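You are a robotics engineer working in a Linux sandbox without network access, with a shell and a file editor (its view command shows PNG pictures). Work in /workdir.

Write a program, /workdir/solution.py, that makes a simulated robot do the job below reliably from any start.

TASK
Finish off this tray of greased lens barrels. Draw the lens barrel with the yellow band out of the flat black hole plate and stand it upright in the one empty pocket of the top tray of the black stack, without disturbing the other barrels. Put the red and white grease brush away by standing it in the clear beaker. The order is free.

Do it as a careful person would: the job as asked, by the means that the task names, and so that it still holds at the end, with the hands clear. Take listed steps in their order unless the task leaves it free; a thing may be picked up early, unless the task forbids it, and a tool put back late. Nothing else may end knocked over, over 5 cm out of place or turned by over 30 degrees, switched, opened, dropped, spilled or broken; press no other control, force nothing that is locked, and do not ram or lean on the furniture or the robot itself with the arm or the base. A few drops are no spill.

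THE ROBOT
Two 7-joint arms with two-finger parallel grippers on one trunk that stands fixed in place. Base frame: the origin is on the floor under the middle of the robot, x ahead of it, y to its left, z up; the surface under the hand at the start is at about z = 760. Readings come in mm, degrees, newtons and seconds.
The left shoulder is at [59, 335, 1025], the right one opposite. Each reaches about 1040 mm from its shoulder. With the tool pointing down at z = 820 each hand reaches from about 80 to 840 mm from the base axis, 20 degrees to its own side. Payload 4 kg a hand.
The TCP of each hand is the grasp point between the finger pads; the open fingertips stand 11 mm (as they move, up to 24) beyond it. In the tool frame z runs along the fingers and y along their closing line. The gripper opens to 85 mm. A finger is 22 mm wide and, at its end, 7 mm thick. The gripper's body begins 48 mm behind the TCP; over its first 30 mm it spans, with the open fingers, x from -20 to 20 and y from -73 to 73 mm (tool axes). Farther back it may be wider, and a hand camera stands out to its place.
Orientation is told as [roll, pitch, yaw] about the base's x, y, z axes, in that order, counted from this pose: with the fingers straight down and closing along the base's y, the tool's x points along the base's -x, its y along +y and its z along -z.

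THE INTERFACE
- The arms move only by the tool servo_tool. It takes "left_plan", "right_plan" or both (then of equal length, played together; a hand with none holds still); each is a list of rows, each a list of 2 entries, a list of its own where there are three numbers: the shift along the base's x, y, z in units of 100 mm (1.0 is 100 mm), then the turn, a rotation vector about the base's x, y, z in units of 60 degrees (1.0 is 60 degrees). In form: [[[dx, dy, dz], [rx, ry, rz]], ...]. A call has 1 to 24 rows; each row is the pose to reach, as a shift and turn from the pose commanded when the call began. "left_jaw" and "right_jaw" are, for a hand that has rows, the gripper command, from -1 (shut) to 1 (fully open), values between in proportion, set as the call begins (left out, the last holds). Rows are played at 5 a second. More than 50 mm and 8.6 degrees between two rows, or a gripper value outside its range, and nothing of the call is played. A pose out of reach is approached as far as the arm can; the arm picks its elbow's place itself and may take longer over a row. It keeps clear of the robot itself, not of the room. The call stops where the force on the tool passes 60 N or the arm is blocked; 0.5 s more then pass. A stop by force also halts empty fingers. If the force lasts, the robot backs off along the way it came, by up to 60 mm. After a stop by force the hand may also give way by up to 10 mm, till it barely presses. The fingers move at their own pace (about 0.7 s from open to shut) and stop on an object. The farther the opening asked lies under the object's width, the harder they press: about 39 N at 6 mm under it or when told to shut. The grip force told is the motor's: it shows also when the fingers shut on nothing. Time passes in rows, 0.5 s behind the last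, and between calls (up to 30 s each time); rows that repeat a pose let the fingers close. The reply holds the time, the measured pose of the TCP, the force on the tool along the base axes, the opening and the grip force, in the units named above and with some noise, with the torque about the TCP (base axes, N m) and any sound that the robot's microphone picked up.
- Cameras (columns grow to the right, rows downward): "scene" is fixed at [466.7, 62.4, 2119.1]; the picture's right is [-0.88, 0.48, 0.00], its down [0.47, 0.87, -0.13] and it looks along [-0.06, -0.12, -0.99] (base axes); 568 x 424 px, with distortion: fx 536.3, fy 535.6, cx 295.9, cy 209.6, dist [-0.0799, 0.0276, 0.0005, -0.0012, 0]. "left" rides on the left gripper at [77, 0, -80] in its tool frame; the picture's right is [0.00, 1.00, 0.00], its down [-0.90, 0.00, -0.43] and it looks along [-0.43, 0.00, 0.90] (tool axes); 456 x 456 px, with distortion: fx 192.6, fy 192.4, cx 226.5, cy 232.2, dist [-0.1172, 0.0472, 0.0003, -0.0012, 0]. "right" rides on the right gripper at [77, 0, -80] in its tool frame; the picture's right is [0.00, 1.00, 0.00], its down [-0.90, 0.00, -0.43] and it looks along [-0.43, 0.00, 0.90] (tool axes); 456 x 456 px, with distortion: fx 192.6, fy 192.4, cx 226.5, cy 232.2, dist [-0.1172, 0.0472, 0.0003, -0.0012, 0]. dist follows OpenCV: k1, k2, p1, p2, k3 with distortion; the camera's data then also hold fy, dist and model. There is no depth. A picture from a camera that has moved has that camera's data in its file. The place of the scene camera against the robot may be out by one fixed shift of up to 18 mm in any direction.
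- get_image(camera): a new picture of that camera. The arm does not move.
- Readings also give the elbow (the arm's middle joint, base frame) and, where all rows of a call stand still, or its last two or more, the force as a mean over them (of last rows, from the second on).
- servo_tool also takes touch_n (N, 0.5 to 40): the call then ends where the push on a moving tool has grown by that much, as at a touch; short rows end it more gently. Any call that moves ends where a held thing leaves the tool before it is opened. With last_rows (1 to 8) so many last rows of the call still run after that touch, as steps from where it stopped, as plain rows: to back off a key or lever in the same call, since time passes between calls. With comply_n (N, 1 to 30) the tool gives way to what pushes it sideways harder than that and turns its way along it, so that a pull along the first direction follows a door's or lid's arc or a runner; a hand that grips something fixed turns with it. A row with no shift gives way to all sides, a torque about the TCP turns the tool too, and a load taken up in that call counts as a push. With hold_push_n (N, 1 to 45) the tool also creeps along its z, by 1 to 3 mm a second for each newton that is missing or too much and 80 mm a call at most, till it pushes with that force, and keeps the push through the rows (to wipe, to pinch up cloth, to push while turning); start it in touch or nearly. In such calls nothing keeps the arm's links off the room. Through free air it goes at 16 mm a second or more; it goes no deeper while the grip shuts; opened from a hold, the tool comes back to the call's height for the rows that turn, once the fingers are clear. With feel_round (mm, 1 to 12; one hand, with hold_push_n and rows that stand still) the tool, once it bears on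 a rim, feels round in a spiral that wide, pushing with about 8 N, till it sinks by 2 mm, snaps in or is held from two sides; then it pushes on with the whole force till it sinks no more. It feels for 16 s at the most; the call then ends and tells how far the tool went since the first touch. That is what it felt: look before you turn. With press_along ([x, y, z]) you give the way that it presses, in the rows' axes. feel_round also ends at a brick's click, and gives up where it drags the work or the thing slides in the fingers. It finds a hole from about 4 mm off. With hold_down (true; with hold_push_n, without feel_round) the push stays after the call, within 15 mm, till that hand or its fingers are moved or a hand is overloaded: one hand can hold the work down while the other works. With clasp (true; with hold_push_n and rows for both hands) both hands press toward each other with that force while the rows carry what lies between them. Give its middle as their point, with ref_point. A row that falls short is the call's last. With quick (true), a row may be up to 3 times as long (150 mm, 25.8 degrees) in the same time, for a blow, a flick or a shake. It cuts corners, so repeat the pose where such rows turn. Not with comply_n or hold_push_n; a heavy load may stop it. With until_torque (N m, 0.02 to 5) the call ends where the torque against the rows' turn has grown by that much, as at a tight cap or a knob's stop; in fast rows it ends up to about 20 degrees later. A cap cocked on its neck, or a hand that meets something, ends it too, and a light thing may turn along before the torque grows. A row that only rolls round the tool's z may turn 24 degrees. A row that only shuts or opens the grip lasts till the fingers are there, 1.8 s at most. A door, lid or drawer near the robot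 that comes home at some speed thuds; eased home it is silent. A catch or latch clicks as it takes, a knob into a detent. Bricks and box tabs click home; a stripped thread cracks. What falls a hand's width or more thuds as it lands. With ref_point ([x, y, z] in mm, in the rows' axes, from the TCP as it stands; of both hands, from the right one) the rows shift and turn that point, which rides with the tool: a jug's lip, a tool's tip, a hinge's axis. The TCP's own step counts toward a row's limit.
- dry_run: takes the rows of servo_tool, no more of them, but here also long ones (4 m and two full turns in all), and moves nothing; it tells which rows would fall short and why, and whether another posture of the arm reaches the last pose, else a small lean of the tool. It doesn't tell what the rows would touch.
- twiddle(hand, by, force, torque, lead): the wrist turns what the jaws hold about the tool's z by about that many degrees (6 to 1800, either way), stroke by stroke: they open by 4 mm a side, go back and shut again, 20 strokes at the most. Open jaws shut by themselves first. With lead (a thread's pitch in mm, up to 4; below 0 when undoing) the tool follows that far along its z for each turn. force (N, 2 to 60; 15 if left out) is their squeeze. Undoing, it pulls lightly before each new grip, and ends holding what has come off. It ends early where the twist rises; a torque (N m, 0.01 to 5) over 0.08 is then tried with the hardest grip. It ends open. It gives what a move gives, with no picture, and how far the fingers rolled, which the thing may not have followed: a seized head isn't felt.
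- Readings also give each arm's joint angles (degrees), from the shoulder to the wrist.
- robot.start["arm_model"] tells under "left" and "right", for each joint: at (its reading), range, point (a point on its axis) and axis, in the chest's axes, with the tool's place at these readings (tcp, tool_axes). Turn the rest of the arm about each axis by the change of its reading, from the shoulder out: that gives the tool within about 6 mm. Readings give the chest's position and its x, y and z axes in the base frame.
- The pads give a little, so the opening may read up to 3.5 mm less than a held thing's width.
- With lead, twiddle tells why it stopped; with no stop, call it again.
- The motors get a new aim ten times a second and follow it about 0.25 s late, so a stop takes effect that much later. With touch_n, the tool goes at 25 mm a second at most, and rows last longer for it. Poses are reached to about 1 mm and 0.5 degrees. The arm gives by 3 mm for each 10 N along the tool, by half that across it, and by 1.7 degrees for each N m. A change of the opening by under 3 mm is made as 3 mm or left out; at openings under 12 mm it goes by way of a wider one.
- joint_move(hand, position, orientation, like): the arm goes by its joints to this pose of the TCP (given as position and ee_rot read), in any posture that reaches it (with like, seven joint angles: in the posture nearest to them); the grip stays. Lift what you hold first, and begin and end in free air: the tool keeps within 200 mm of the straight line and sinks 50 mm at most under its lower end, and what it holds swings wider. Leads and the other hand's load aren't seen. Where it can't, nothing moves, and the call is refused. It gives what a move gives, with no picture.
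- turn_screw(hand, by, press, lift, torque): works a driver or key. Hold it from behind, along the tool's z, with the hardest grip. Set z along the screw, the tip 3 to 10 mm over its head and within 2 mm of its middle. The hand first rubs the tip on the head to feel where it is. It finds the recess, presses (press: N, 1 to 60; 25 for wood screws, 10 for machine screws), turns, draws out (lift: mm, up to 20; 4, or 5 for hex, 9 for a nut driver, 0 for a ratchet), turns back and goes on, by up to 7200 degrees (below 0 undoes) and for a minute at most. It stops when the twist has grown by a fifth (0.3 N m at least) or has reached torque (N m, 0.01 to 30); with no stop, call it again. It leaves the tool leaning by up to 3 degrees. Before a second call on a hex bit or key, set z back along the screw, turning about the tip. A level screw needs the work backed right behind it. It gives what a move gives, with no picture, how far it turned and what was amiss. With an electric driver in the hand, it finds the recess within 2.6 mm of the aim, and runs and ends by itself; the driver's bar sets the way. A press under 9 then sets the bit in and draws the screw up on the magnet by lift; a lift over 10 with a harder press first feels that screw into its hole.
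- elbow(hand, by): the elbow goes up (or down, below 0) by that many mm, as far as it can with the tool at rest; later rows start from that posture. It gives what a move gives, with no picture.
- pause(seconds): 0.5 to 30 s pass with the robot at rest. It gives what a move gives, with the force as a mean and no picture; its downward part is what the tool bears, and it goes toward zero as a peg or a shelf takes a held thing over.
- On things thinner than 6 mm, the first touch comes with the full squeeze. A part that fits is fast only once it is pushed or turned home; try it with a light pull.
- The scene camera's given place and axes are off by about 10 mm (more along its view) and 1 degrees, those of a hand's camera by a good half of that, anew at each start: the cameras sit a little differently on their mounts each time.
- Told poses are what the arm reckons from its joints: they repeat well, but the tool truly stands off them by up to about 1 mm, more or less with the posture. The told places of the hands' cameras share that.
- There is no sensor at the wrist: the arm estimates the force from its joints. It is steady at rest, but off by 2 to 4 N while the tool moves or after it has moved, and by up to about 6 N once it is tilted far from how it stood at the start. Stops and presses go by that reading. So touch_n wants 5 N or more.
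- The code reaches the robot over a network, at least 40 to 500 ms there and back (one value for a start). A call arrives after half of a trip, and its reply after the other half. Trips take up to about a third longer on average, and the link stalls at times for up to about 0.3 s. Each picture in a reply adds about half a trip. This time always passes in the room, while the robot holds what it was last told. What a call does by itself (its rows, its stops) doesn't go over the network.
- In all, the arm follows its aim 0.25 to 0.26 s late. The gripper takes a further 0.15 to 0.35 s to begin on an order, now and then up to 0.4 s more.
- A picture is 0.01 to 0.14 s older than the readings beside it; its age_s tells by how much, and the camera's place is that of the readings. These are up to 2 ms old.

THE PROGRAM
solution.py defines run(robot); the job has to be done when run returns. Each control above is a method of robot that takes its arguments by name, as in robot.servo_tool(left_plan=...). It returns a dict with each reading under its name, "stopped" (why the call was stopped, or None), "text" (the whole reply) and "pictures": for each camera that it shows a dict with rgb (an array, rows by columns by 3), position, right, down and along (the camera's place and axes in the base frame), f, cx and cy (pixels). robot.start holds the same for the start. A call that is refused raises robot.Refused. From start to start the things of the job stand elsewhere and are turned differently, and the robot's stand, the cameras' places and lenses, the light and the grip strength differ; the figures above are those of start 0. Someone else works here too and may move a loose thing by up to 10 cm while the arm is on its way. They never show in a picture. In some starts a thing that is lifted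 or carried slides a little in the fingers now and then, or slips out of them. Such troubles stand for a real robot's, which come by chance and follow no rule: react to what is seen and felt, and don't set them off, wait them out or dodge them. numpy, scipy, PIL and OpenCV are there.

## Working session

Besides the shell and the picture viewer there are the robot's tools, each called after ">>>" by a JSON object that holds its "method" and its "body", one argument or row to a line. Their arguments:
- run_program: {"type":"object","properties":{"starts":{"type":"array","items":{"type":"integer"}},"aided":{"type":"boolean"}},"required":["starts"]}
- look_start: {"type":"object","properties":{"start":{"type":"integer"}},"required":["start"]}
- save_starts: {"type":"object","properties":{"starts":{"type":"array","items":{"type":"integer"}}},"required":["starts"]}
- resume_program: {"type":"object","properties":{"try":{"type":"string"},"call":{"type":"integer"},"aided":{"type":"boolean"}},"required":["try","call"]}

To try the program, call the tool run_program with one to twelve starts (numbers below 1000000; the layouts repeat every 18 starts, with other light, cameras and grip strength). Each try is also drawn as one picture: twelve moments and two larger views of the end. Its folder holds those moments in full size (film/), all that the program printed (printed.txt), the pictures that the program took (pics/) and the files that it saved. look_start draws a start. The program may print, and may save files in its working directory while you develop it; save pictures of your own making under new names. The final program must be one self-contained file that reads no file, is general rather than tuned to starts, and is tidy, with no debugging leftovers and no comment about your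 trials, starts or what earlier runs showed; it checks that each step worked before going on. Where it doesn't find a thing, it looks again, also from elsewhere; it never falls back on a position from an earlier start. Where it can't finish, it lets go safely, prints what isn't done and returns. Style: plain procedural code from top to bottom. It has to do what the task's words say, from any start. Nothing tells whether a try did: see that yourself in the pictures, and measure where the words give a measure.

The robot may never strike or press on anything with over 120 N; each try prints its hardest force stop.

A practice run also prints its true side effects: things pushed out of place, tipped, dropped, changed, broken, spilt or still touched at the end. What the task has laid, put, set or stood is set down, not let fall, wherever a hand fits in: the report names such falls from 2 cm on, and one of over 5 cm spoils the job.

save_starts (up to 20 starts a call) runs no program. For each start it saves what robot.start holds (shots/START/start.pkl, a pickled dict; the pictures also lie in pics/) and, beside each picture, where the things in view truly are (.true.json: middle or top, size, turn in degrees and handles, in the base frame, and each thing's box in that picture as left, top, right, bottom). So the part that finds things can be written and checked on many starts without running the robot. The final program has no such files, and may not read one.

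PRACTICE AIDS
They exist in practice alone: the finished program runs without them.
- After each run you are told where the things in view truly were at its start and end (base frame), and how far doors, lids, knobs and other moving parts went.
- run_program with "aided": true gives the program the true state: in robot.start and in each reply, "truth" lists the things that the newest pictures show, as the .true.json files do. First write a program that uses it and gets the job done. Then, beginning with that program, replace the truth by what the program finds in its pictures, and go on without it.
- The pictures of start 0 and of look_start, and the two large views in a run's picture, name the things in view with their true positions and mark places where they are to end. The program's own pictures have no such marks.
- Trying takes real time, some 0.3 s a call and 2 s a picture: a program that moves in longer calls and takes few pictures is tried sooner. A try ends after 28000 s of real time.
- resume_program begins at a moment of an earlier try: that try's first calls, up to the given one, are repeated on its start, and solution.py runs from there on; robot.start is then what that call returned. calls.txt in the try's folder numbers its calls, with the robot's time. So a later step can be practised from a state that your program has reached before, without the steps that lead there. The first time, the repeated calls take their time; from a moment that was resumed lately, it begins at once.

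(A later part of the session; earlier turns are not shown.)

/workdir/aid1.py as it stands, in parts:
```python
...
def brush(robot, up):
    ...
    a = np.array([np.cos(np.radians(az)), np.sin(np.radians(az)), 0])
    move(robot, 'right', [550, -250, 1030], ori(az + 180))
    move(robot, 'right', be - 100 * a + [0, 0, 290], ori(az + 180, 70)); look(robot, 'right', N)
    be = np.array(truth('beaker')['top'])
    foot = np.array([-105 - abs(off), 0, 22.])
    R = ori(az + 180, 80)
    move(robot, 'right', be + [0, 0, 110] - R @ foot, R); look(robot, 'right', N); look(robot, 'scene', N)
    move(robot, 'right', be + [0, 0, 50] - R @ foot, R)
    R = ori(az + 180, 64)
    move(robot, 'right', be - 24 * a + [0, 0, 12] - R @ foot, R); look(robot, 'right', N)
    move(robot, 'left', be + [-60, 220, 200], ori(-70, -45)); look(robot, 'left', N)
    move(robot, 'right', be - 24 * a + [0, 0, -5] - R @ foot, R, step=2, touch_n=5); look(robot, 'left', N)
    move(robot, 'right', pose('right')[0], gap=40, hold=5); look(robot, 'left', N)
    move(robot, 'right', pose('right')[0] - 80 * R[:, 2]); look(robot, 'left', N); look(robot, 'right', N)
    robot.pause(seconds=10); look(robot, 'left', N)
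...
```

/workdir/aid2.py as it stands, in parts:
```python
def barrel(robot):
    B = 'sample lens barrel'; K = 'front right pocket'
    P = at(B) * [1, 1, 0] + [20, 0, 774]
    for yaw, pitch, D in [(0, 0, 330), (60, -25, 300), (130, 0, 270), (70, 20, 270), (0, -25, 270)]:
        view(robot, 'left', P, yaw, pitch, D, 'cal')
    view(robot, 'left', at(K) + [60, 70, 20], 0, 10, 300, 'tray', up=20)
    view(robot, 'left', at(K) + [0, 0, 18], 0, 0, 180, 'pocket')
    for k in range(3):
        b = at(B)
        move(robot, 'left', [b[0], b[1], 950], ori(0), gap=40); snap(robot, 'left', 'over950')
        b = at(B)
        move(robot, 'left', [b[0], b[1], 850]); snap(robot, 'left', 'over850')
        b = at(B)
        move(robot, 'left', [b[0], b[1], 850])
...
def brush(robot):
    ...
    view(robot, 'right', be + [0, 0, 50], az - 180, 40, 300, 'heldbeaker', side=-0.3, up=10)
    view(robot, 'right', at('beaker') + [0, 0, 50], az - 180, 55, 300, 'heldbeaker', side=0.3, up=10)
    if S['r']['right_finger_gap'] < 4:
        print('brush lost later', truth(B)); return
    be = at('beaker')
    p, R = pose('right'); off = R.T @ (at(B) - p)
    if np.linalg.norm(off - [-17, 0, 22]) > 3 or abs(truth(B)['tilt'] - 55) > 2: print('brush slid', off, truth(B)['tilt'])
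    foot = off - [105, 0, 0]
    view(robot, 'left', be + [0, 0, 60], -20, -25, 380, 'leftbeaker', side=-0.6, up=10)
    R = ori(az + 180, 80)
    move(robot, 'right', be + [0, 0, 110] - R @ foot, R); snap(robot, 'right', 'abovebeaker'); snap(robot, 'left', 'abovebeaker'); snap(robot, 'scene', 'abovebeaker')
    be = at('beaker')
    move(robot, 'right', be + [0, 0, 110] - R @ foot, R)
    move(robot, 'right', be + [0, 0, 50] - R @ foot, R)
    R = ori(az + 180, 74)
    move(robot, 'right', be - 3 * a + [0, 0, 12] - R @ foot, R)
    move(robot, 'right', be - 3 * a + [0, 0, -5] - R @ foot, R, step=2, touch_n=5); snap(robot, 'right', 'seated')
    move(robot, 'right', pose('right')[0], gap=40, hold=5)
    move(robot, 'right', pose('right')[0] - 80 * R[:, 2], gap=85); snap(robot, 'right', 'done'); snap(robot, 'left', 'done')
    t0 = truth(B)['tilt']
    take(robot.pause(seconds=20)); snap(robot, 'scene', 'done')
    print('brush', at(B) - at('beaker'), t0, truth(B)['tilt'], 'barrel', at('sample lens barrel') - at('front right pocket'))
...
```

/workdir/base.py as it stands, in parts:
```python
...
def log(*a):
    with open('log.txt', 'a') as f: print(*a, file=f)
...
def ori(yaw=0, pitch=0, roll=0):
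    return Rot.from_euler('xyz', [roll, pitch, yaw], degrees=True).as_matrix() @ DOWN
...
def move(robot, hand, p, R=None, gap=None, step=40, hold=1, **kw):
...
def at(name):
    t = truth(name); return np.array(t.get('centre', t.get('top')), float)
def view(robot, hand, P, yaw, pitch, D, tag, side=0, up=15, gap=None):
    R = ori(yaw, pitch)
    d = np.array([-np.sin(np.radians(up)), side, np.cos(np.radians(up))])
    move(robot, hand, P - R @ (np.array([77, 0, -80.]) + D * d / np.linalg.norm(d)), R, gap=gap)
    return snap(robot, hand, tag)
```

>>> {"method": "run_program", "body": {
  "starts": [2,5,7,12,14,15],
  "aided": true
}}

```text
start 2: the program ran to its end; ended at 135 s after 89 calls; force stops 0; side effects: none; picture: runs/006_start2/film.png
truly, at the start (base frame, mm): sample lens barrel middle [484.0, -56.0, 790.0], turned -90.0 degrees; front right pocket top [488.0, 67.0, 854.0], turned -77.0 degrees; grease brush middle [434.0, -311.0, 764.0], turned 65.0 degrees; beaker top [750.0, -270.0, 764.0], turned -90.0 degrees; lens barrel middle [478.0, 111.0, 872.0], turned -90.0 degrees; lens barrel middle [533.0, 78.0, 872.0], turned -90.0 degrees; lens barrel middle [523.0, 122.0, 872.0], turned -90.0 degrees; lens barrel middle [468.0, 155.0, 872.0], turned -90.0 degrees; lens barrel middle [578.0, 88.0, 872.0], turned -90.0 degrees; lens barrel middle [513.0, 165.0, 872.0], turned -90.0 degrees; lens barrel middle [568.0, 132.0, 872.0], turned -90.0 degrees; lens barrel middle [458.0, 199.0, 872.0], turned -90.0 degrees; lens barrel middle [558.0, 176.0, 872.0], turned -90.0 degrees; top blister tray middle [562.0, 153.0, 862.0], turned -77.0 degrees; lens barrel middle [503.0, 209.0, 872.0], turned -90.0 degrees; greased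 lens barrel middle [622.0, 98.0, 872.0], turned -137.0 degrees
truly, at the end (base frame, mm): sample lens barrel middle [488.0, 67.0, 872.0], turned -90.0 degrees; front right pocket top [488.0, 67.0, 854.0], turned -77.0 degrees; grease brush middle [775.0, -264.0, 855.0], turned 15.0 degrees; beaker top [750.0, -270.0, 764.0], turned -90.0 degrees; lab beaker middle [750.0, -268.0, 807.0], turned -90.0 degrees; white wrapping paper middle [547.0, -280.0, 768.0], its own corners [[511.0, -148.0, 787.0], [412.0, -327.0, 765.0], [582.0, -410.0, 772.0], [675.0, -241.0, 781.0]], 96% lying open; grease dish middle [527.0, -286.0, 773.0], turned -90.0 degrees; lens barrel middle [647.0, -104.0, 790.0], turned 110.0 degrees; lens barrel middle [619.0, -102.0, 790.0], turned 87.0 degrees; black parts box middle [640.0, -475.0, 775.0], turned -80.0 degrees; lens barrel middle [592.0, -99.0, 790.0], turned -127.0 degrees; passed stamp middle [820.0, -450.0, 794.0], turned -90.0 degrees; lens barrel middle [650.0, -71.0, 790.0], turned -68.0 degrees; greased lens barrel middle [667.0, 108.0, 872.0], turned 8.0 degrees; lens barrel middle [564.0, -97.0, 790.0], turned -6.0 degrees; lens barrel middle [622.0, -69.0, 790.0], turned 51.0 degrees
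truly, parts that move: loupe case lid turns from 0 (shut) to 100 (open) degrees: -0 at the start, -0 to -0 on the way, -0 at the end
brush [25.  6. 91.] 59 59 barrel [ 0.  0. 18.]
{'front right pocket': array([0., 0., 0.]), 'beaker': array([0., 0., 0.])}

start 5: the program ran to its end; ended at 149 s after 89 calls; force stops 0; side effects: none; picture: runs/006_start5/film.png
truly, at the start (base frame, mm): sample lens barrel middle [584.0, 94.0, 790.0], turned -90.0 degrees; front right pocket top [588.0, 217.0, 854.0], turned -77.0 degrees; grease brush middle [534.0, -161.0, 764.0], turned 65.0 degrees; beaker top [850.0, -120.0, 764.0], turned -90.0 degrees; lens barrel middle [578.0, 261.0, 872.0], turned -90.0 degrees; lens barrel middle [568.0, 305.0, 872.0], turned -90.0 degrees; lens barrel middle [558.0, 349.0, 872.0], turned -90.0 degrees; lens barrel middle [623.0, 272.0, 872.0], turned -90.0 degrees; lens barrel middle [633.0, 228.0, 872.0], turned -90.0 degrees; lens barrel middle [613.0, 315.0, 872.0], turned -90.0 degrees; folded white wipe middle [507.0, -91.0, 765.0], its own corners [[511.0, -29.0, 761.0], [504.0, -29.0, 762.0], [500.0, -31.0, 763.0], [511.0, -33.0, 764.0]], 28% lying open; lens barrel middle [603.0, 359.0, 872.0], turned -90.0 degrees; black mesh dust cover middle [562.0, -321.0, 794.0], its own corners [[497.0, -278.0, 762.0], [458.0, -376.0, 763.0], [656.0, -420.0, 765.0], [654.0, -228.0, 762.0]], 65% lying open; lens barrel middle [668.0, 282.0, 872.0], turned -90.0 degrees; lens barrel middle [534.0, 128.0, 790.0], turned -150.0 degrees; lens barrel middle [678.0, 238.0, 872.0], turned -90.0 degrees
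truly, at the end (base frame, mm): grease brush middle [873.0, -107.0, 854.0], turned 27.0 degrees; beaker top [850.0, -120.0, 764.0], turned -90.0 degrees; lab beaker middle [850.0, -118.0, 807.0], turned -90.0 degrees; white wrapping paper middle [647.0, -130.0, 768.0], its own corners [[611.0, 2.0, 787.0], [512.0, -177.0, 765.0], [682.0, -260.0, 772.0], [775.0, -91.0, 781.0]], 96% lying open; grease dish middle [628.0, -136.0, 773.0], turned -90.0 degrees; black parts box middle [740.0, -325.0, 775.0], turned -80.0 degrees; lens barrel middle [747.0, 46.0, 790.0], turned 110.0 degrees; passed stamp middle [920.0, -300.0, 794.0], turned -90.0 degrees; greased lens barrel middle [767.0, 258.0, 872.0], turned 8.0 degrees; lens barrel middle [719.0, 48.0, 790.0], turned 87.0 degrees; greased lens barrel middle [722.0, 248.0, 872.0], turned -137.0 degrees; lens barrel middle [692.0, 51.0, 790.0], turned -127.0 degrees; lens barrel middle [750.0, 79.0, 790.0], turned -68.0 degrees; lens barrel middle [664.0, 53.0, 790.0], turned -6.0 degrees; lens barrel middle [723.0, 81.0, 790.0], turned 51.0 degrees; lens barrel middle [753.0, 111.0, 790.0], turned 154.0 degrees
truly, parts that move: loupe case lid turns from 0 (shut) to 100 (open) degrees: -0 at the start, -0 to -0 on the way, -0 at the end
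brush [23. 13. 90.] 60 60 barrel [ 1.  0. 18.]
{'front right pocket': array([0., 0., 0.]), 'beaker': array([0., 0., 0.])}

start 7: the program ran to its end; ended at 122 s after 89 calls; force stops 0; side effects: none; picture: runs/006_start7/film.png
truly, at the start (base frame, mm): sample lens barrel middle [534.0, 94.0, 790.0], turned -90.0 degrees; front right pocket top [538.0, 217.0, 854.0], turned -77.0 degrees; grease brush middle [484.0, -161.0, 764.0], turned 65.0 degrees; beaker top [873.0, -122.0, 764.0], turned -147.0 degrees; lens barrel middle [528.0, 261.0, 872.0], turned -90.0 degrees; lens barrel middle [518.0, 305.0, 872.0], turned -90.0 degrees; lens barrel middle [583.0, 228.0, 872.0], turned -90.0 degrees; lens barrel middle [573.0, 272.0, 872.0], turned -90.0 degrees; lens barrel middle [508.0, 349.0, 872.0], turned -90.0 degrees; lens barrel middle [563.0, 315.0, 872.0], turned -90.0 degrees; lens barrel middle [484.0, 128.0, 790.0], turned -150.0 degrees; lens barrel middle [628.0, 238.0, 872.0], turned -90.0 degrees; lens barrel middle [618.0, 282.0, 872.0], turned -90.0 degrees; lens barrel middle [553.0, 359.0, 872.0], turned -90.0 degrees; top blister tray middle [612.0, 303.0, 862.0], turned -77.0 degrees; lens barrel middle [608.0, 326.0, 872.0], turned -90.0 degrees
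truly, at the end (base frame, mm): sample lens barrel middle [538.0, 217.0, 872.0], turned -90.0 degrees; front right pocket top [538.0, 217.0, 854.0], turned -77.0 degrees; grease brush middle [897.0, -106.0, 853.0], turned 27.0 degrees; beaker top [873.0, -122.0, 764.0], turned -147.0 degrees; lab beaker middle [874.0, -121.0, 807.0], turned -147.0 degrees; passed stamp middle [870.0, -300.0, 794.0], turned -90.0 degrees; greased lens barrel middle [717.0, 258.0, 872.0], turned 8.0 degrees; black parts box middle [690.0, -325.0, 775.0], turned -80.0 degrees; lens barrel middle [697.0, 46.0, 790.0], turned 110.0 degrees; white wrapping paper middle [597.0, -130.0, 768.0], its own corners [[561.0, 2.0, 787.0], [462.0, -177.0, 765.0], [632.0, -260.0, 772.0], [725.0, -91.0, 781.0]], 96% lying open; greased lens barrel middle [672.0, 248.0, 872.0], turned -137.0 degrees; lens barrel middle [669.0, 48.0, 790.0], turned 87.0 degrees; bench scale tare button middle [994.0, -305.0, 779.0], slid to -0.0 (shut 0.0, open 2.0); grease dish middle [577.0, -136.0, 773.0], turned -90.0 degrees; greased lens barrel middle [707.0, 302.0, 872.0], turned -133.0 degrees; lens barrel middle [700.0, 79.0, 790.0], turned -68.0 degrees
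truly, parts that move: loupe case lid turns from 0 (shut) to 100 (open) degrees: -0 at the start, -0 to -0 on the way, -0 at the end; bench scale tare button slides from 0 (shut) to 2 (open) mm: -0 at the start, -0 to -0 on the way, -0 at the end
brush [24. 16. 89.] 59 59 barrel [ 0.  0. 18.]
{'front right pocket': array([0., 0., 0.]), 'beaker': array([0., 0., 0.])}

start 12: the program ran to its end; ended at 156 s after 89 calls; force stops 0; side effects: none; picture: runs/006_start12/film.png
truly, at the start (base frame, mm): sample lens barrel middle [534.0, 44.0, 790.0], turned -90.0 degrees; front right pocket top [538.0, 167.0, 854.0], turned -77.0 degrees; grease brush middle [484.0, -211.0, 764.0], turned 65.0 degrees; beaker top [858.0, -118.0, 764.0], turned -77.0 degrees; lens barrel middle [528.0, 211.0, 872.0], turned -90.0 degrees; lens barrel middle [583.0, 178.0, 872.0], turned -90.0 degrees; lens barrel middle [518.0, 255.0, 872.0], turned -90.0 degrees; lens barrel middle [573.0, 222.0, 872.0], turned -90.0 degrees; folded white wipe middle [457.0, -141.0, 765.0], its own corners [[461.0, -79.0, 761.0], [454.0, -79.0, 762.0], [450.0, -81.0, 763.0], [461.0, -83.0, 764.0]], 28% lying open; lens barrel middle [563.0, 265.0, 872.0], turned -90.0 degrees; lens barrel middle [508.0, 299.0, 872.0], turned -90.0 degrees; lens barrel middle [628.0, 188.0, 872.0], turned -90.0 degrees; lens barrel middle [618.0, 232.0, 872.0], turned -90.0 degrees; lens barrel middle [553.0, 309.0, 872.0], turned -90.0 degrees; lens barrel middle [608.0, 276.0, 872.0], turned -90.0 degrees; top blister tray middle [612.0, 253.0, 862.0], turned -77.0 degrees
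truly, at the end (base frame, mm): sample lens barrel middle [538.0, 167.0, 872.0], turned -90.0 degrees; front right pocket top [538.0, 167.0, 854.0], turned -77.0 degrees; grease brush middle [882.0, -107.0, 855.0], turned 25.0 degrees; beaker top [858.0, -118.0, 764.0], turned -77.0 degrees; lab beaker middle [858.0, -116.0, 807.0], turned -77.0 degrees; lens barrel middle [697.0, -4.0, 790.0], turned 110.0 degrees; greased lens barrel middle [717.0, 208.0, 872.0], turned 8.0 degrees; lens barrel middle [669.0, -2.0, 790.0], turned 87.0 degrees; lens barrel middle [700.0, 29.0, 790.0], turned -68.0 degrees; greased lens barrel middle [672.0, 198.0, 872.0], turned -137.0 degrees; lens barrel middle [642.0, 1.0, 790.0], turned -127.0 degrees; white wrapping paper middle [597.0, -180.0, 768.0], its own corners [[561.0, -48.0, 787.0], [462.0, -227.0, 765.0], [632.0, -310.0, 772.0], [725.0, -141.0, 781.0]], 96% lying open; lens barrel middle [673.0, 31.0, 790.0], turned 51.0 degrees; greased lens barrel middle [707.0, 252.0, 872.0], turned -133.0 degrees; passed stamp middle [870.0, -350.0, 794.0], turned -90.0 degrees; lens barrel middle [703.0, 61.0, 790.0], turned 154.0 degrees
truly, parts that move: loupe case lid turns from 0 (shut) to 100 (open) degrees: -0 at the start, -0 to -0 on the way, -0 at the end; bench scale tare button slides from 0 (shut) to 2 (open) mm: -0 at the start, -0 to -0 on the way, -0 at the end
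brush [24. 11. 91.] 59 59 barrel [ 0.  0. 18.]
{'front right pocket': array([0., 0., 0.]), 'beaker': array([0., 0., 0.])}

start 14: the program ran to its end; ended at 117 s after 89 calls; force stops 0; side effects: none; picture: runs/006_start14/film.png
truly, at the start (base frame, mm): sample lens barrel middle [434.0, 94.0, 790.0], turned -90.0 degrees; front right pocket top [438.0, 217.0, 854.0], turned -77.0 degrees; grease brush middle [384.0, -161.0, 764.0], turned 65.0 degrees; beaker top [751.0, -130.0, 764.0], turned -52.0 degrees; lens barrel middle [428.0, 261.0, 872.0], turned -90.0 degrees; lens barrel middle [483.0, 228.0, 872.0], turned -90.0 degrees; lens barrel middle [473.0, 272.0, 872.0], turned -90.0 degrees; lens barrel middle [418.0, 305.0, 872.0], turned -90.0 degrees; lens barrel middle [463.0, 315.0, 872.0], turned -90.0 degrees; lens barrel middle [528.0, 238.0, 872.0], turned -90.0 degrees; lens barrel middle [408.0, 349.0, 872.0], turned -90.0 degrees; lens barrel middle [518.0, 282.0, 872.0], turned -90.0 degrees; lens barrel middle [453.0, 359.0, 872.0], turned -90.0 degrees; lens barrel middle [508.0, 326.0, 872.0], turned -90.0 degrees; top blister tray middle [512.0, 303.0, 862.0], turned -77.0 degrees; greased lens barrel middle [572.0, 248.0, 872.0], turned -137.0 degrees
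truly, at the end (base frame, mm): grease brush middle [774.0, -117.0, 855.0], turned 27.0 degrees; beaker top [751.0, -130.0, 764.0], turned -52.0 degrees; lab beaker middle [750.0, -129.0, 807.0], turned -52.0 degrees; passed stamp middle [770.0, -300.0, 794.0], turned -90.0 degrees; black parts box middle [590.0, -325.0, 775.0], turned -80.0 degrees; white wrapping paper middle [497.0, -130.0, 768.0], its own corners [[461.0, 2.0, 787.0], [362.0, -177.0, 765.0], [532.0, -260.0, 772.0], [625.0, -91.0, 781.0]], 96% lying open; lens barrel middle [597.0, 46.0, 790.0], turned 110.0 degrees; grease dish middle [477.0, -136.0, 773.0], turned -90.0 degrees; lens barrel middle [569.0, 48.0, 790.0], turned 87.0 degrees; greased lens barrel middle [617.0, 258.0, 872.0], turned 8.0 degrees; lens barrel middle [600.0, 79.0, 790.0], turned -68.0 degrees; bench scale tare button middle [894.0, -305.0, 779.0], slid to -0.0 (shut 0.0, open 2.0); lens barrel middle [542.0, 51.0, 790.0], turned -127.0 degrees; lens barrel middle [573.0, 81.0, 790.0], turned 51.0 degrees; lens barrel middle [603.0, 111.0, 790.0], turned 154.0 degrees; greased lens barrel middle [572.0, 248.0, 872.0], turned -137.0 degrees
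truly, parts that move: bench scale tare button slides from 0 (shut) to 2 (open) mm: -0 at the start, -0 to -0 on the way, -0 at the end
brush [23. 13. 91.] 58 58 barrel [ 0.  0. 18.]
{'front right pocket': array([0., 0., 0.]), 'beaker': array([0., 0., 0.])}

start 15: the program ran to its end; ended at 118 s after 89 calls; force stops 0; side effects: none; picture: runs/006_start15/film.png
truly, at the start (base frame, mm): sample lens barrel middle [484.0, 44.0, 790.0], turned -90.0 degrees; front right pocket top [488.0, 167.0, 854.0], turned -77.0 degrees; grease brush middle [434.0, -211.0, 764.0], turned 65.0 degrees; beaker top [750.0, -170.0, 764.0], turned -90.0 degrees; lens barrel middle [478.0, 211.0, 872.0], turned -90.0 degrees; lens barrel middle [468.0, 255.0, 872.0], turned -90.0 degrees; lens barrel middle [523.0, 222.0, 872.0], turned -90.0 degrees; lens barrel middle [533.0, 178.0, 872.0], turned -90.0 degrees; lens barrel middle [458.0, 299.0, 872.0], turned -90.0 degrees; lens barrel middle [513.0, 266.0, 872.0], turned -90.0 degrees; lens barrel middle [503.0, 309.0, 872.0], turned -90.0 degrees; lens barrel middle [568.0, 232.0, 872.0], turned -90.0 degrees; lens barrel middle [578.0, 188.0, 872.0], turned -90.0 degrees; lens barrel middle [558.0, 276.0, 872.0], turned -90.0 degrees; top blister tray middle [562.0, 254.0, 862.0], turned -77.0 degrees; lens barrel middle [548.0, 320.0, 872.0], turned -90.0 degrees
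truly, at the end (base frame, mm): grease brush middle [773.0, -157.0, 854.0], turned 25.0 degrees; beaker top [750.0, -170.0, 764.0], turned -90.0 degrees; lab beaker middle [750.0, -168.0, 807.0], turned -90.0 degrees; white wrapping paper middle [547.0, -180.0, 768.0], its own corners [[511.0, -47.0, 787.0], [412.0, -227.0, 765.0], [582.0, -310.0, 772.0], [675.0, -141.0, 781.0]], 96% lying open; grease dish middle [527.0, -186.0, 773.0], turned -90.0 degrees; lens barrel middle [647.0, -4.0, 790.0], turned 110.0 degrees; black parts box middle [640.0, -375.0, 775.0], turned -80.0 degrees; passed stamp middle [820.0, -350.0, 794.0], turned -90.0 degrees; lens barrel middle [619.0, -2.0, 790.0], turned 87.0 degrees; lens barrel middle [592.0, 1.0, 790.0], turned -127.0 degrees; greased lens barrel middle [667.0, 208.0, 872.0], turned 8.0 degrees; lens barrel middle [650.0, 29.0, 790.0], turned -68.0 degrees; greased lens barrel middle [622.0, 198.0, 872.0], turned -137.0 degrees; lens barrel middle [564.0, 4.0, 790.0], turned -6.0 degrees; lens barrel middle [623.0, 31.0, 790.0], turned 51.0 degrees; lens barrel middle [653.0, 62.0, 790.0], turned 154.0 degrees
truly, parts that move: loupe case lid turns from 0 (shut) to 100 (open) degrees: -0 at the start, -0 to -0 on the way, -0 at the end
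brush [23. 13. 90.] 59 59 barrel [ 0.  0. 18.]
{'front right pocket': array([0., 0., 0.]), 'beaker': array([0., 0., 0.])}
```

```bash
cd /workdir; grep -h "reach\|sound\|heard" runs/006_start*/log.txt | cut -c1-330 | head; echo; cut -c1-150 runs/006_start7/log.txt | grep -A1 "^move" | grep "^move" | awk '{print}' | sed -e 's/\[\]//' | cut -c1-170 | sed -n '1,9p;24,60p'
cat > lsheet.py <<'E'
import pickle,cv2,numpy as np,sys,glob
# usage: lsheet.py out scale cols cam:tag[,cam:tag] rundirs...
out,sc,cols,tags=sys.argv[1],float(sys.argv[2]),int(sys.argv[3]),sys.argv[4].split(',')
ims=[]
for d in sys.argv[5:]:
  for i,e in enumerate(pickle.load(open(d+'/log.pkl','rb'))):
    if e['cam']+':'+e['tag'] in tags or str(i) in tags:
        im=cv2.resize(e['pic']['rgb'][:,:,::-1].copy(),None,fx=sc,fy=sc,interpolation=cv2.INTER_CUBIC if sc>1 else cv2.INTER_AREA)
        cv2.putText(im,f"{d.split('start')[-1]}/{i}:{e['tag']}",(5,15),0,0.5,(0,255,0),1); ims.append(im)
h=max(i.shape[0] for i in ims);w=max(i.shape[1] for i in ims)
ims=[cv2.copyMakeBorder(i,0,h-i.shape[0],0,w-i.shape[1],0) for i in ims]
while len(ims)%cols: ims.append(np.zeros_like(ims[0]))
cv2.imwrite(out,np.vstack([np.hstack(ims[i:i+cols]) for i in range(0,len(ims),cols)]))
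E
python3 lsheet.py v/a.png 0.8 5 0,1,2,3,4,5,6,8,10,12,13,15,16,17,18 runs/006_start7
```

```text
move left [ 846.6   94.2 1051. ] -> [807.9, 114.7, 1054.7] [-0.2, -22.9, -18.3] gap 85.2 0.1  t 115.3 [ 10.  63. -68.  13.  64.  88. 175.] ['left hand out of reach, approached as far as the arm can: row 13 (row 13: joint 7 at its end (1 is at the shoulder); short by 6.0 mm and 0.0 degrees)']
move left [ 657.8  287.  1077.3] -> [650.9, 277.0, 1070.9] [0.2, 7.7, -0.1] gap 85.1 0.1  t 22.8 [  0.  55. -32.  17.  26. 118. 170.] ['left hand out of reach, approached as far as the arm can: row 7 (row 7: joint 6 at its end (1 is at the shoulder); short by 14.0 mm and 2.0 degrees)']
move left [ 838.6   92.2 1051. ] -> [809.7, 107.8, 1053.3] [-0.3, -23.3, -18.8] gap 85.1 0.1  t 110.7 [ 12.  63. -65.  12.  61.  88. 176.] ['left hand out of reach, approached as far as the arm can: row 14 (row 14: joint 7 at its end (1 is at the shoulder); short by 33.0 mm and 2.0 degrees)']
move left [ 861.6   90.2 1051. ] -> [804.8, 119.5, 1056.3] [-0.4, -22.1, -17.4] gap 85.1 0.1  t 88.9 [ 11.  63. -68.  11.  65.  90. 175.] ['left hand out of reach, approached as far as the arm can: row 13 (row 13: joint 7 at its end (1 is at the shoulder); short by 26.0 mm and 1.0 degrees)']

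move right [ 380 -340 1100] -> [380.0, -340.1, 1099.8] [0.1, -0.1, 0.0] gap 85.1 0.0  t 4.7 [ -69.   28. -101.   94.   28.   91.  148.] 
move left [ 545.6   94.  1012.8] -> [545.4, 94.5, 1012.4] [0.0, 0.1, 0.1] gap 85.1 0.1  t 6.5 [  6.  38. -39.  66.  23.  83. 138.] 
move left [509.4  16.7 963.9] -> [509.2, 16.6, 964.0] [0.0, -25.2, 59.9] gap 85.1 0.0  t 9.2 [ 40.  42. -16.  67.  34.  84.  60.] 
move left [549.4  99.5 954.8] -> [549.8, 99.5, 955.8] [0.2, 0.2, 130.1] gap 85.1 0.0  t 12.1 [20. 36. -9. 73.  6. 71. 21.] 
move left [577.4 158.4 941.5] -> [577.2, 158.9, 941.4] [-0.2, 19.9, 69.7] gap 85.1 0.1  t 14.7 [ -9.  43. -32.  72.   2.  71.  94.] 
move left [484.   94.  940.9] -> [483.8, 92.8, 940.4] [-0.3, -24.9, 0.3] gap 85.1 0.1  t 17.8 [ 14.  22. -32. 110.  46.  41. 104.] 
move left [ 607.8  287.  1077.3] -> [608.3, 287.6, 1077.0] [-0.2, 10.1, -0.3] gap 85.1 0.0  t 20.4 [ -8.  50. -48.  34.  32. 114. 162.] 
move left [568.4 217.  965.9] -> [567.8, 216.6, 966.3] [0.3, -0.1, 0.1] gap 85.1 0.0  t 22.1 [-13.  41. -50.  76.  31.  77. 144.] 
move left [534.  94. 950.] -> [534.0, 94.4, 949.8] [0.0, 0.1, 0.1] gap 40.0 0.0  t 23.9 [  1.  43. -48.  76.  31.  75. 130.] 
move right [ 515.6 -141.  1002.8] -> [515.8, -140.6, 1002.2] [0.0, 0.0, 0.0] gap 85.1 0.0  t 51.8 [-12.  43. -68.  78.  39.  84. 126.] 
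move right [479.4 -63.7 953.9] -> [479.3, -64.2, 954.4] [-0.2, -25.1, -59.7] gap 85.1 0.0  t 54.6 [ 24.  41. -41.  81.  47.  85.  47.] 
move right [ 489.7 -200.3  931.5] -> [490.1, -200.2, 932.2] [-0.2, 20.3, -120.5] gap 85.1 0.1  t 57.5 [-31.  28. -51. 110.  11.  38.  38.] 
move right [ 516.9 -141.   944.8] -> [515.7, -141.0, 943.9] [0.0, 0.0, -179.8] gap 85.1 0.0  t 60.0 [  9.  32. -22.  85.  12.  65. -33.] 
move right [ 739.4 -183.4 1002.3] -> [739.6, -184.0, 1002.6] [0.4, 39.7, -155.2] gap 85.1 0.1  t 62.1 [-12.  36. -32.  84.  20.  26.   1.] 
move right [ 716.5 -108.5  915.4] -> [717.0, -107.7, 915.4] [-0.5, 50.3, -155.5] gap 85.1 0.1  t 63.8 [ 10.  38.  -8. 102.  19. -11. -10.] 
move right [ 491.2 -145.6  920. ] -> [491.1, -145.9, 920.5] [0.1, -0.1, -115.1] gap 22.1 0.1  t 66.3 [ -4.  36. -43.  92.  26.  63.  19.] 
move right [ 491.2 -145.6  825. ] -> [491.3, -145.8, 823.7] [0.0, -0.2, -115.2] gap 22.1 0.0  t 67.9 [ -1.  43. -38.  98.  34.  50.  13.] 
move right [ 491.2 -145.6  825. ] -> [491.2, -145.7, 825.8] [0.0, -0.2, -114.7] gap 22.1 0.0  t 69.0 [ -1.  43. -38.  98.  34.  50.  13.] 
move right [ 491.2 -145.6  778. ] -> [491.3, -145.2, 784.8] [0.0, -0.2, -114.7] gap 22.1 0.0 stopped in row 16 (right hand): the force on the tool cha
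move right [ 491.3 -145.2  786.8] -> [491.3, -145.3, 787.0] [0.0, -0.2, -114.7] gap 22.1 0.1  t 73.7 [  1.  47. -35. 100.  36.  45.  11.] 
move right [ 491.3 -145.3  787. ] -> [491.2, -145.4, 786.9] [-0.2, 0.3, -114.7] gap 8.3 31.8  t 76.2 [  1.  47. -35. 100.  36.  45.  11.] 
move right [ 491.2 -145.6  830. ] -> [491.1, -145.6, 830.3] [-0.2, 0.3, -114.7] gap 8.3 31.8  t 78.2 [ -1.  43. -38.  98.  32.  50.  14.] 
move right [ 491.2 -145.6  980. ] -> [491.2, -145.9, 980.0] [0.3, 0.1, -114.7] gap 8.3 31.8  t 80.0 [ -4.  31. -44.  86.  23.  71.  22.] 
move right [ 771.5 -263.5  952.1] -> [771.4, -263.2, 951.7] [-0.3, 39.9, -155.3] gap 8.3 31.8  t 82.7 [-22.  44. -36.  82.  18.  24.  13.] 
move right [ 671.8 -119.5  908.2] -> [672.2, -119.5, 908.4] [0.3, 55.3, -155.2] gap 8.3 32.1  t 84.6 [  8.  37. -11. 116.   6. -27.   4.] 
move left [ 861.6   90.2 1051. ] -> [804.8, 119.5, 1056.3] [-0.4, -22.1, -17.4] gap 85.1 0.1  t 88.9 [ 11.  63. -68.  11.  65.  90. 175.] ['left hand 
move right [ 872.1 -122.4  998.7] -> [871.9, -122.8, 997.8] [-0.1, 79.9, -155.1] gap 8.3 31.8  t 91.0 [ -2.  54. -18.  86.  22. -36.  -1.] 
move right [ 872.1 -122.4  998.7] -> [872.4, -121.7, 999.9] [0.2, 79.8, -155.3] gap 8.3 32.2  t 92.5 [ -1.  53. -18.  86.  21. -36.  -0.] 
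move right [ 872.1 -122.4  938.7] -> [871.4, -122.7, 938.0] [-0.5, 80.2, -156.1] gap 8.3 31.7  t 93.7 [ -1.  60. -16.  86.  20. -42.   2.] 
move right [ 881.2 -118.2  900.1] -> [882.0, -117.9, 900.5] [-0.8, 74.1, -156.1] gap 8.3 31.7  t 94.7 [  0.  62. -16.  81.  22. -34.   0.] 
move right [ 881.2 -118.2  883.1] -> [881.4, -117.6, 889.4] [0.9, 74.4, -154.4] gap 8.3 32.0 stopped in row 10 (right hand): the force on the tool cha
move right [ 881.4 -117.6  889.4] -> [881.4, -117.6, 889.5] [0.9, 74.3, -154.4] gap 40.3 0.1  t 99.9 [  0.  63. -16.  81.  21. -36.   1.] 
move right [ 811.5 -149.7  911.6] -> [811.8, -150.1, 911.4] [1.1, 74.4, -154.3] gap 85.1 0.0  t 101.3 [ -3.  55. -15.  98.  21. -45.   3.] 
```

View /workdir/v/a.png

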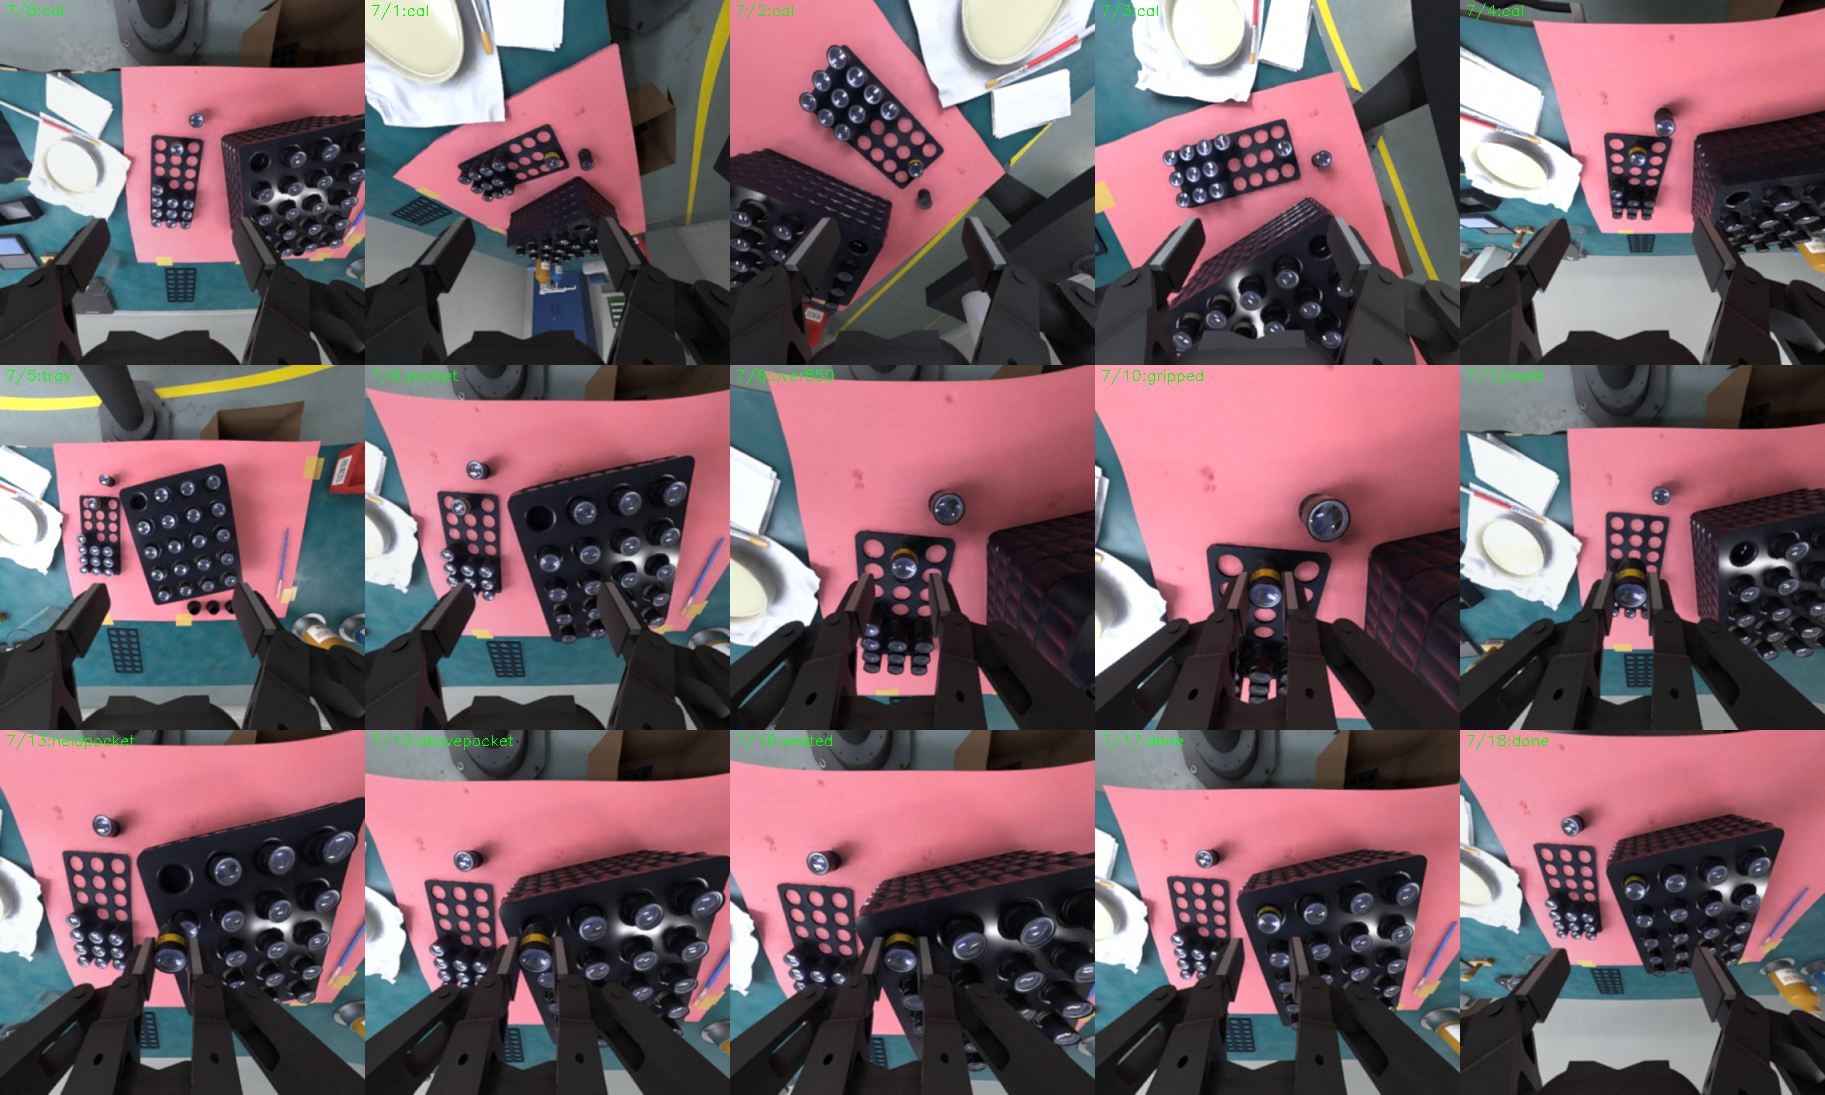

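```bash
cd /workdir
python3 - <<'E'
s=open('/workdir/aid2.py').read()
s=s.replace("view(robot, 'left', be + [0, 0, 60], -20, -25, 380, 'leftbeaker', side=-0.6, up=10)","move(robot, 'left', [500, 280, 1080], ori(60, 20)); view(robot, 'left', be + [0, 0, 60], 120, 65, 380, 'leftbeaker', up=10)")
s=s.replace("R = ori(az + 180, 74)","R = ori(az + 180, 64)").replace("be - 3 * a","be - 23 * a")
s=s.replace("view(robot, 'left', at(K) + [60, 70, 20], 0, 10, 300","view(robot, 'left', at(K) + [60, 70, 20], 20, 0, 290")
open('/workdir/aid2.py','w').write(s)
E
cat base.py aid2.py > solution.py
```

```text
(no output)
```

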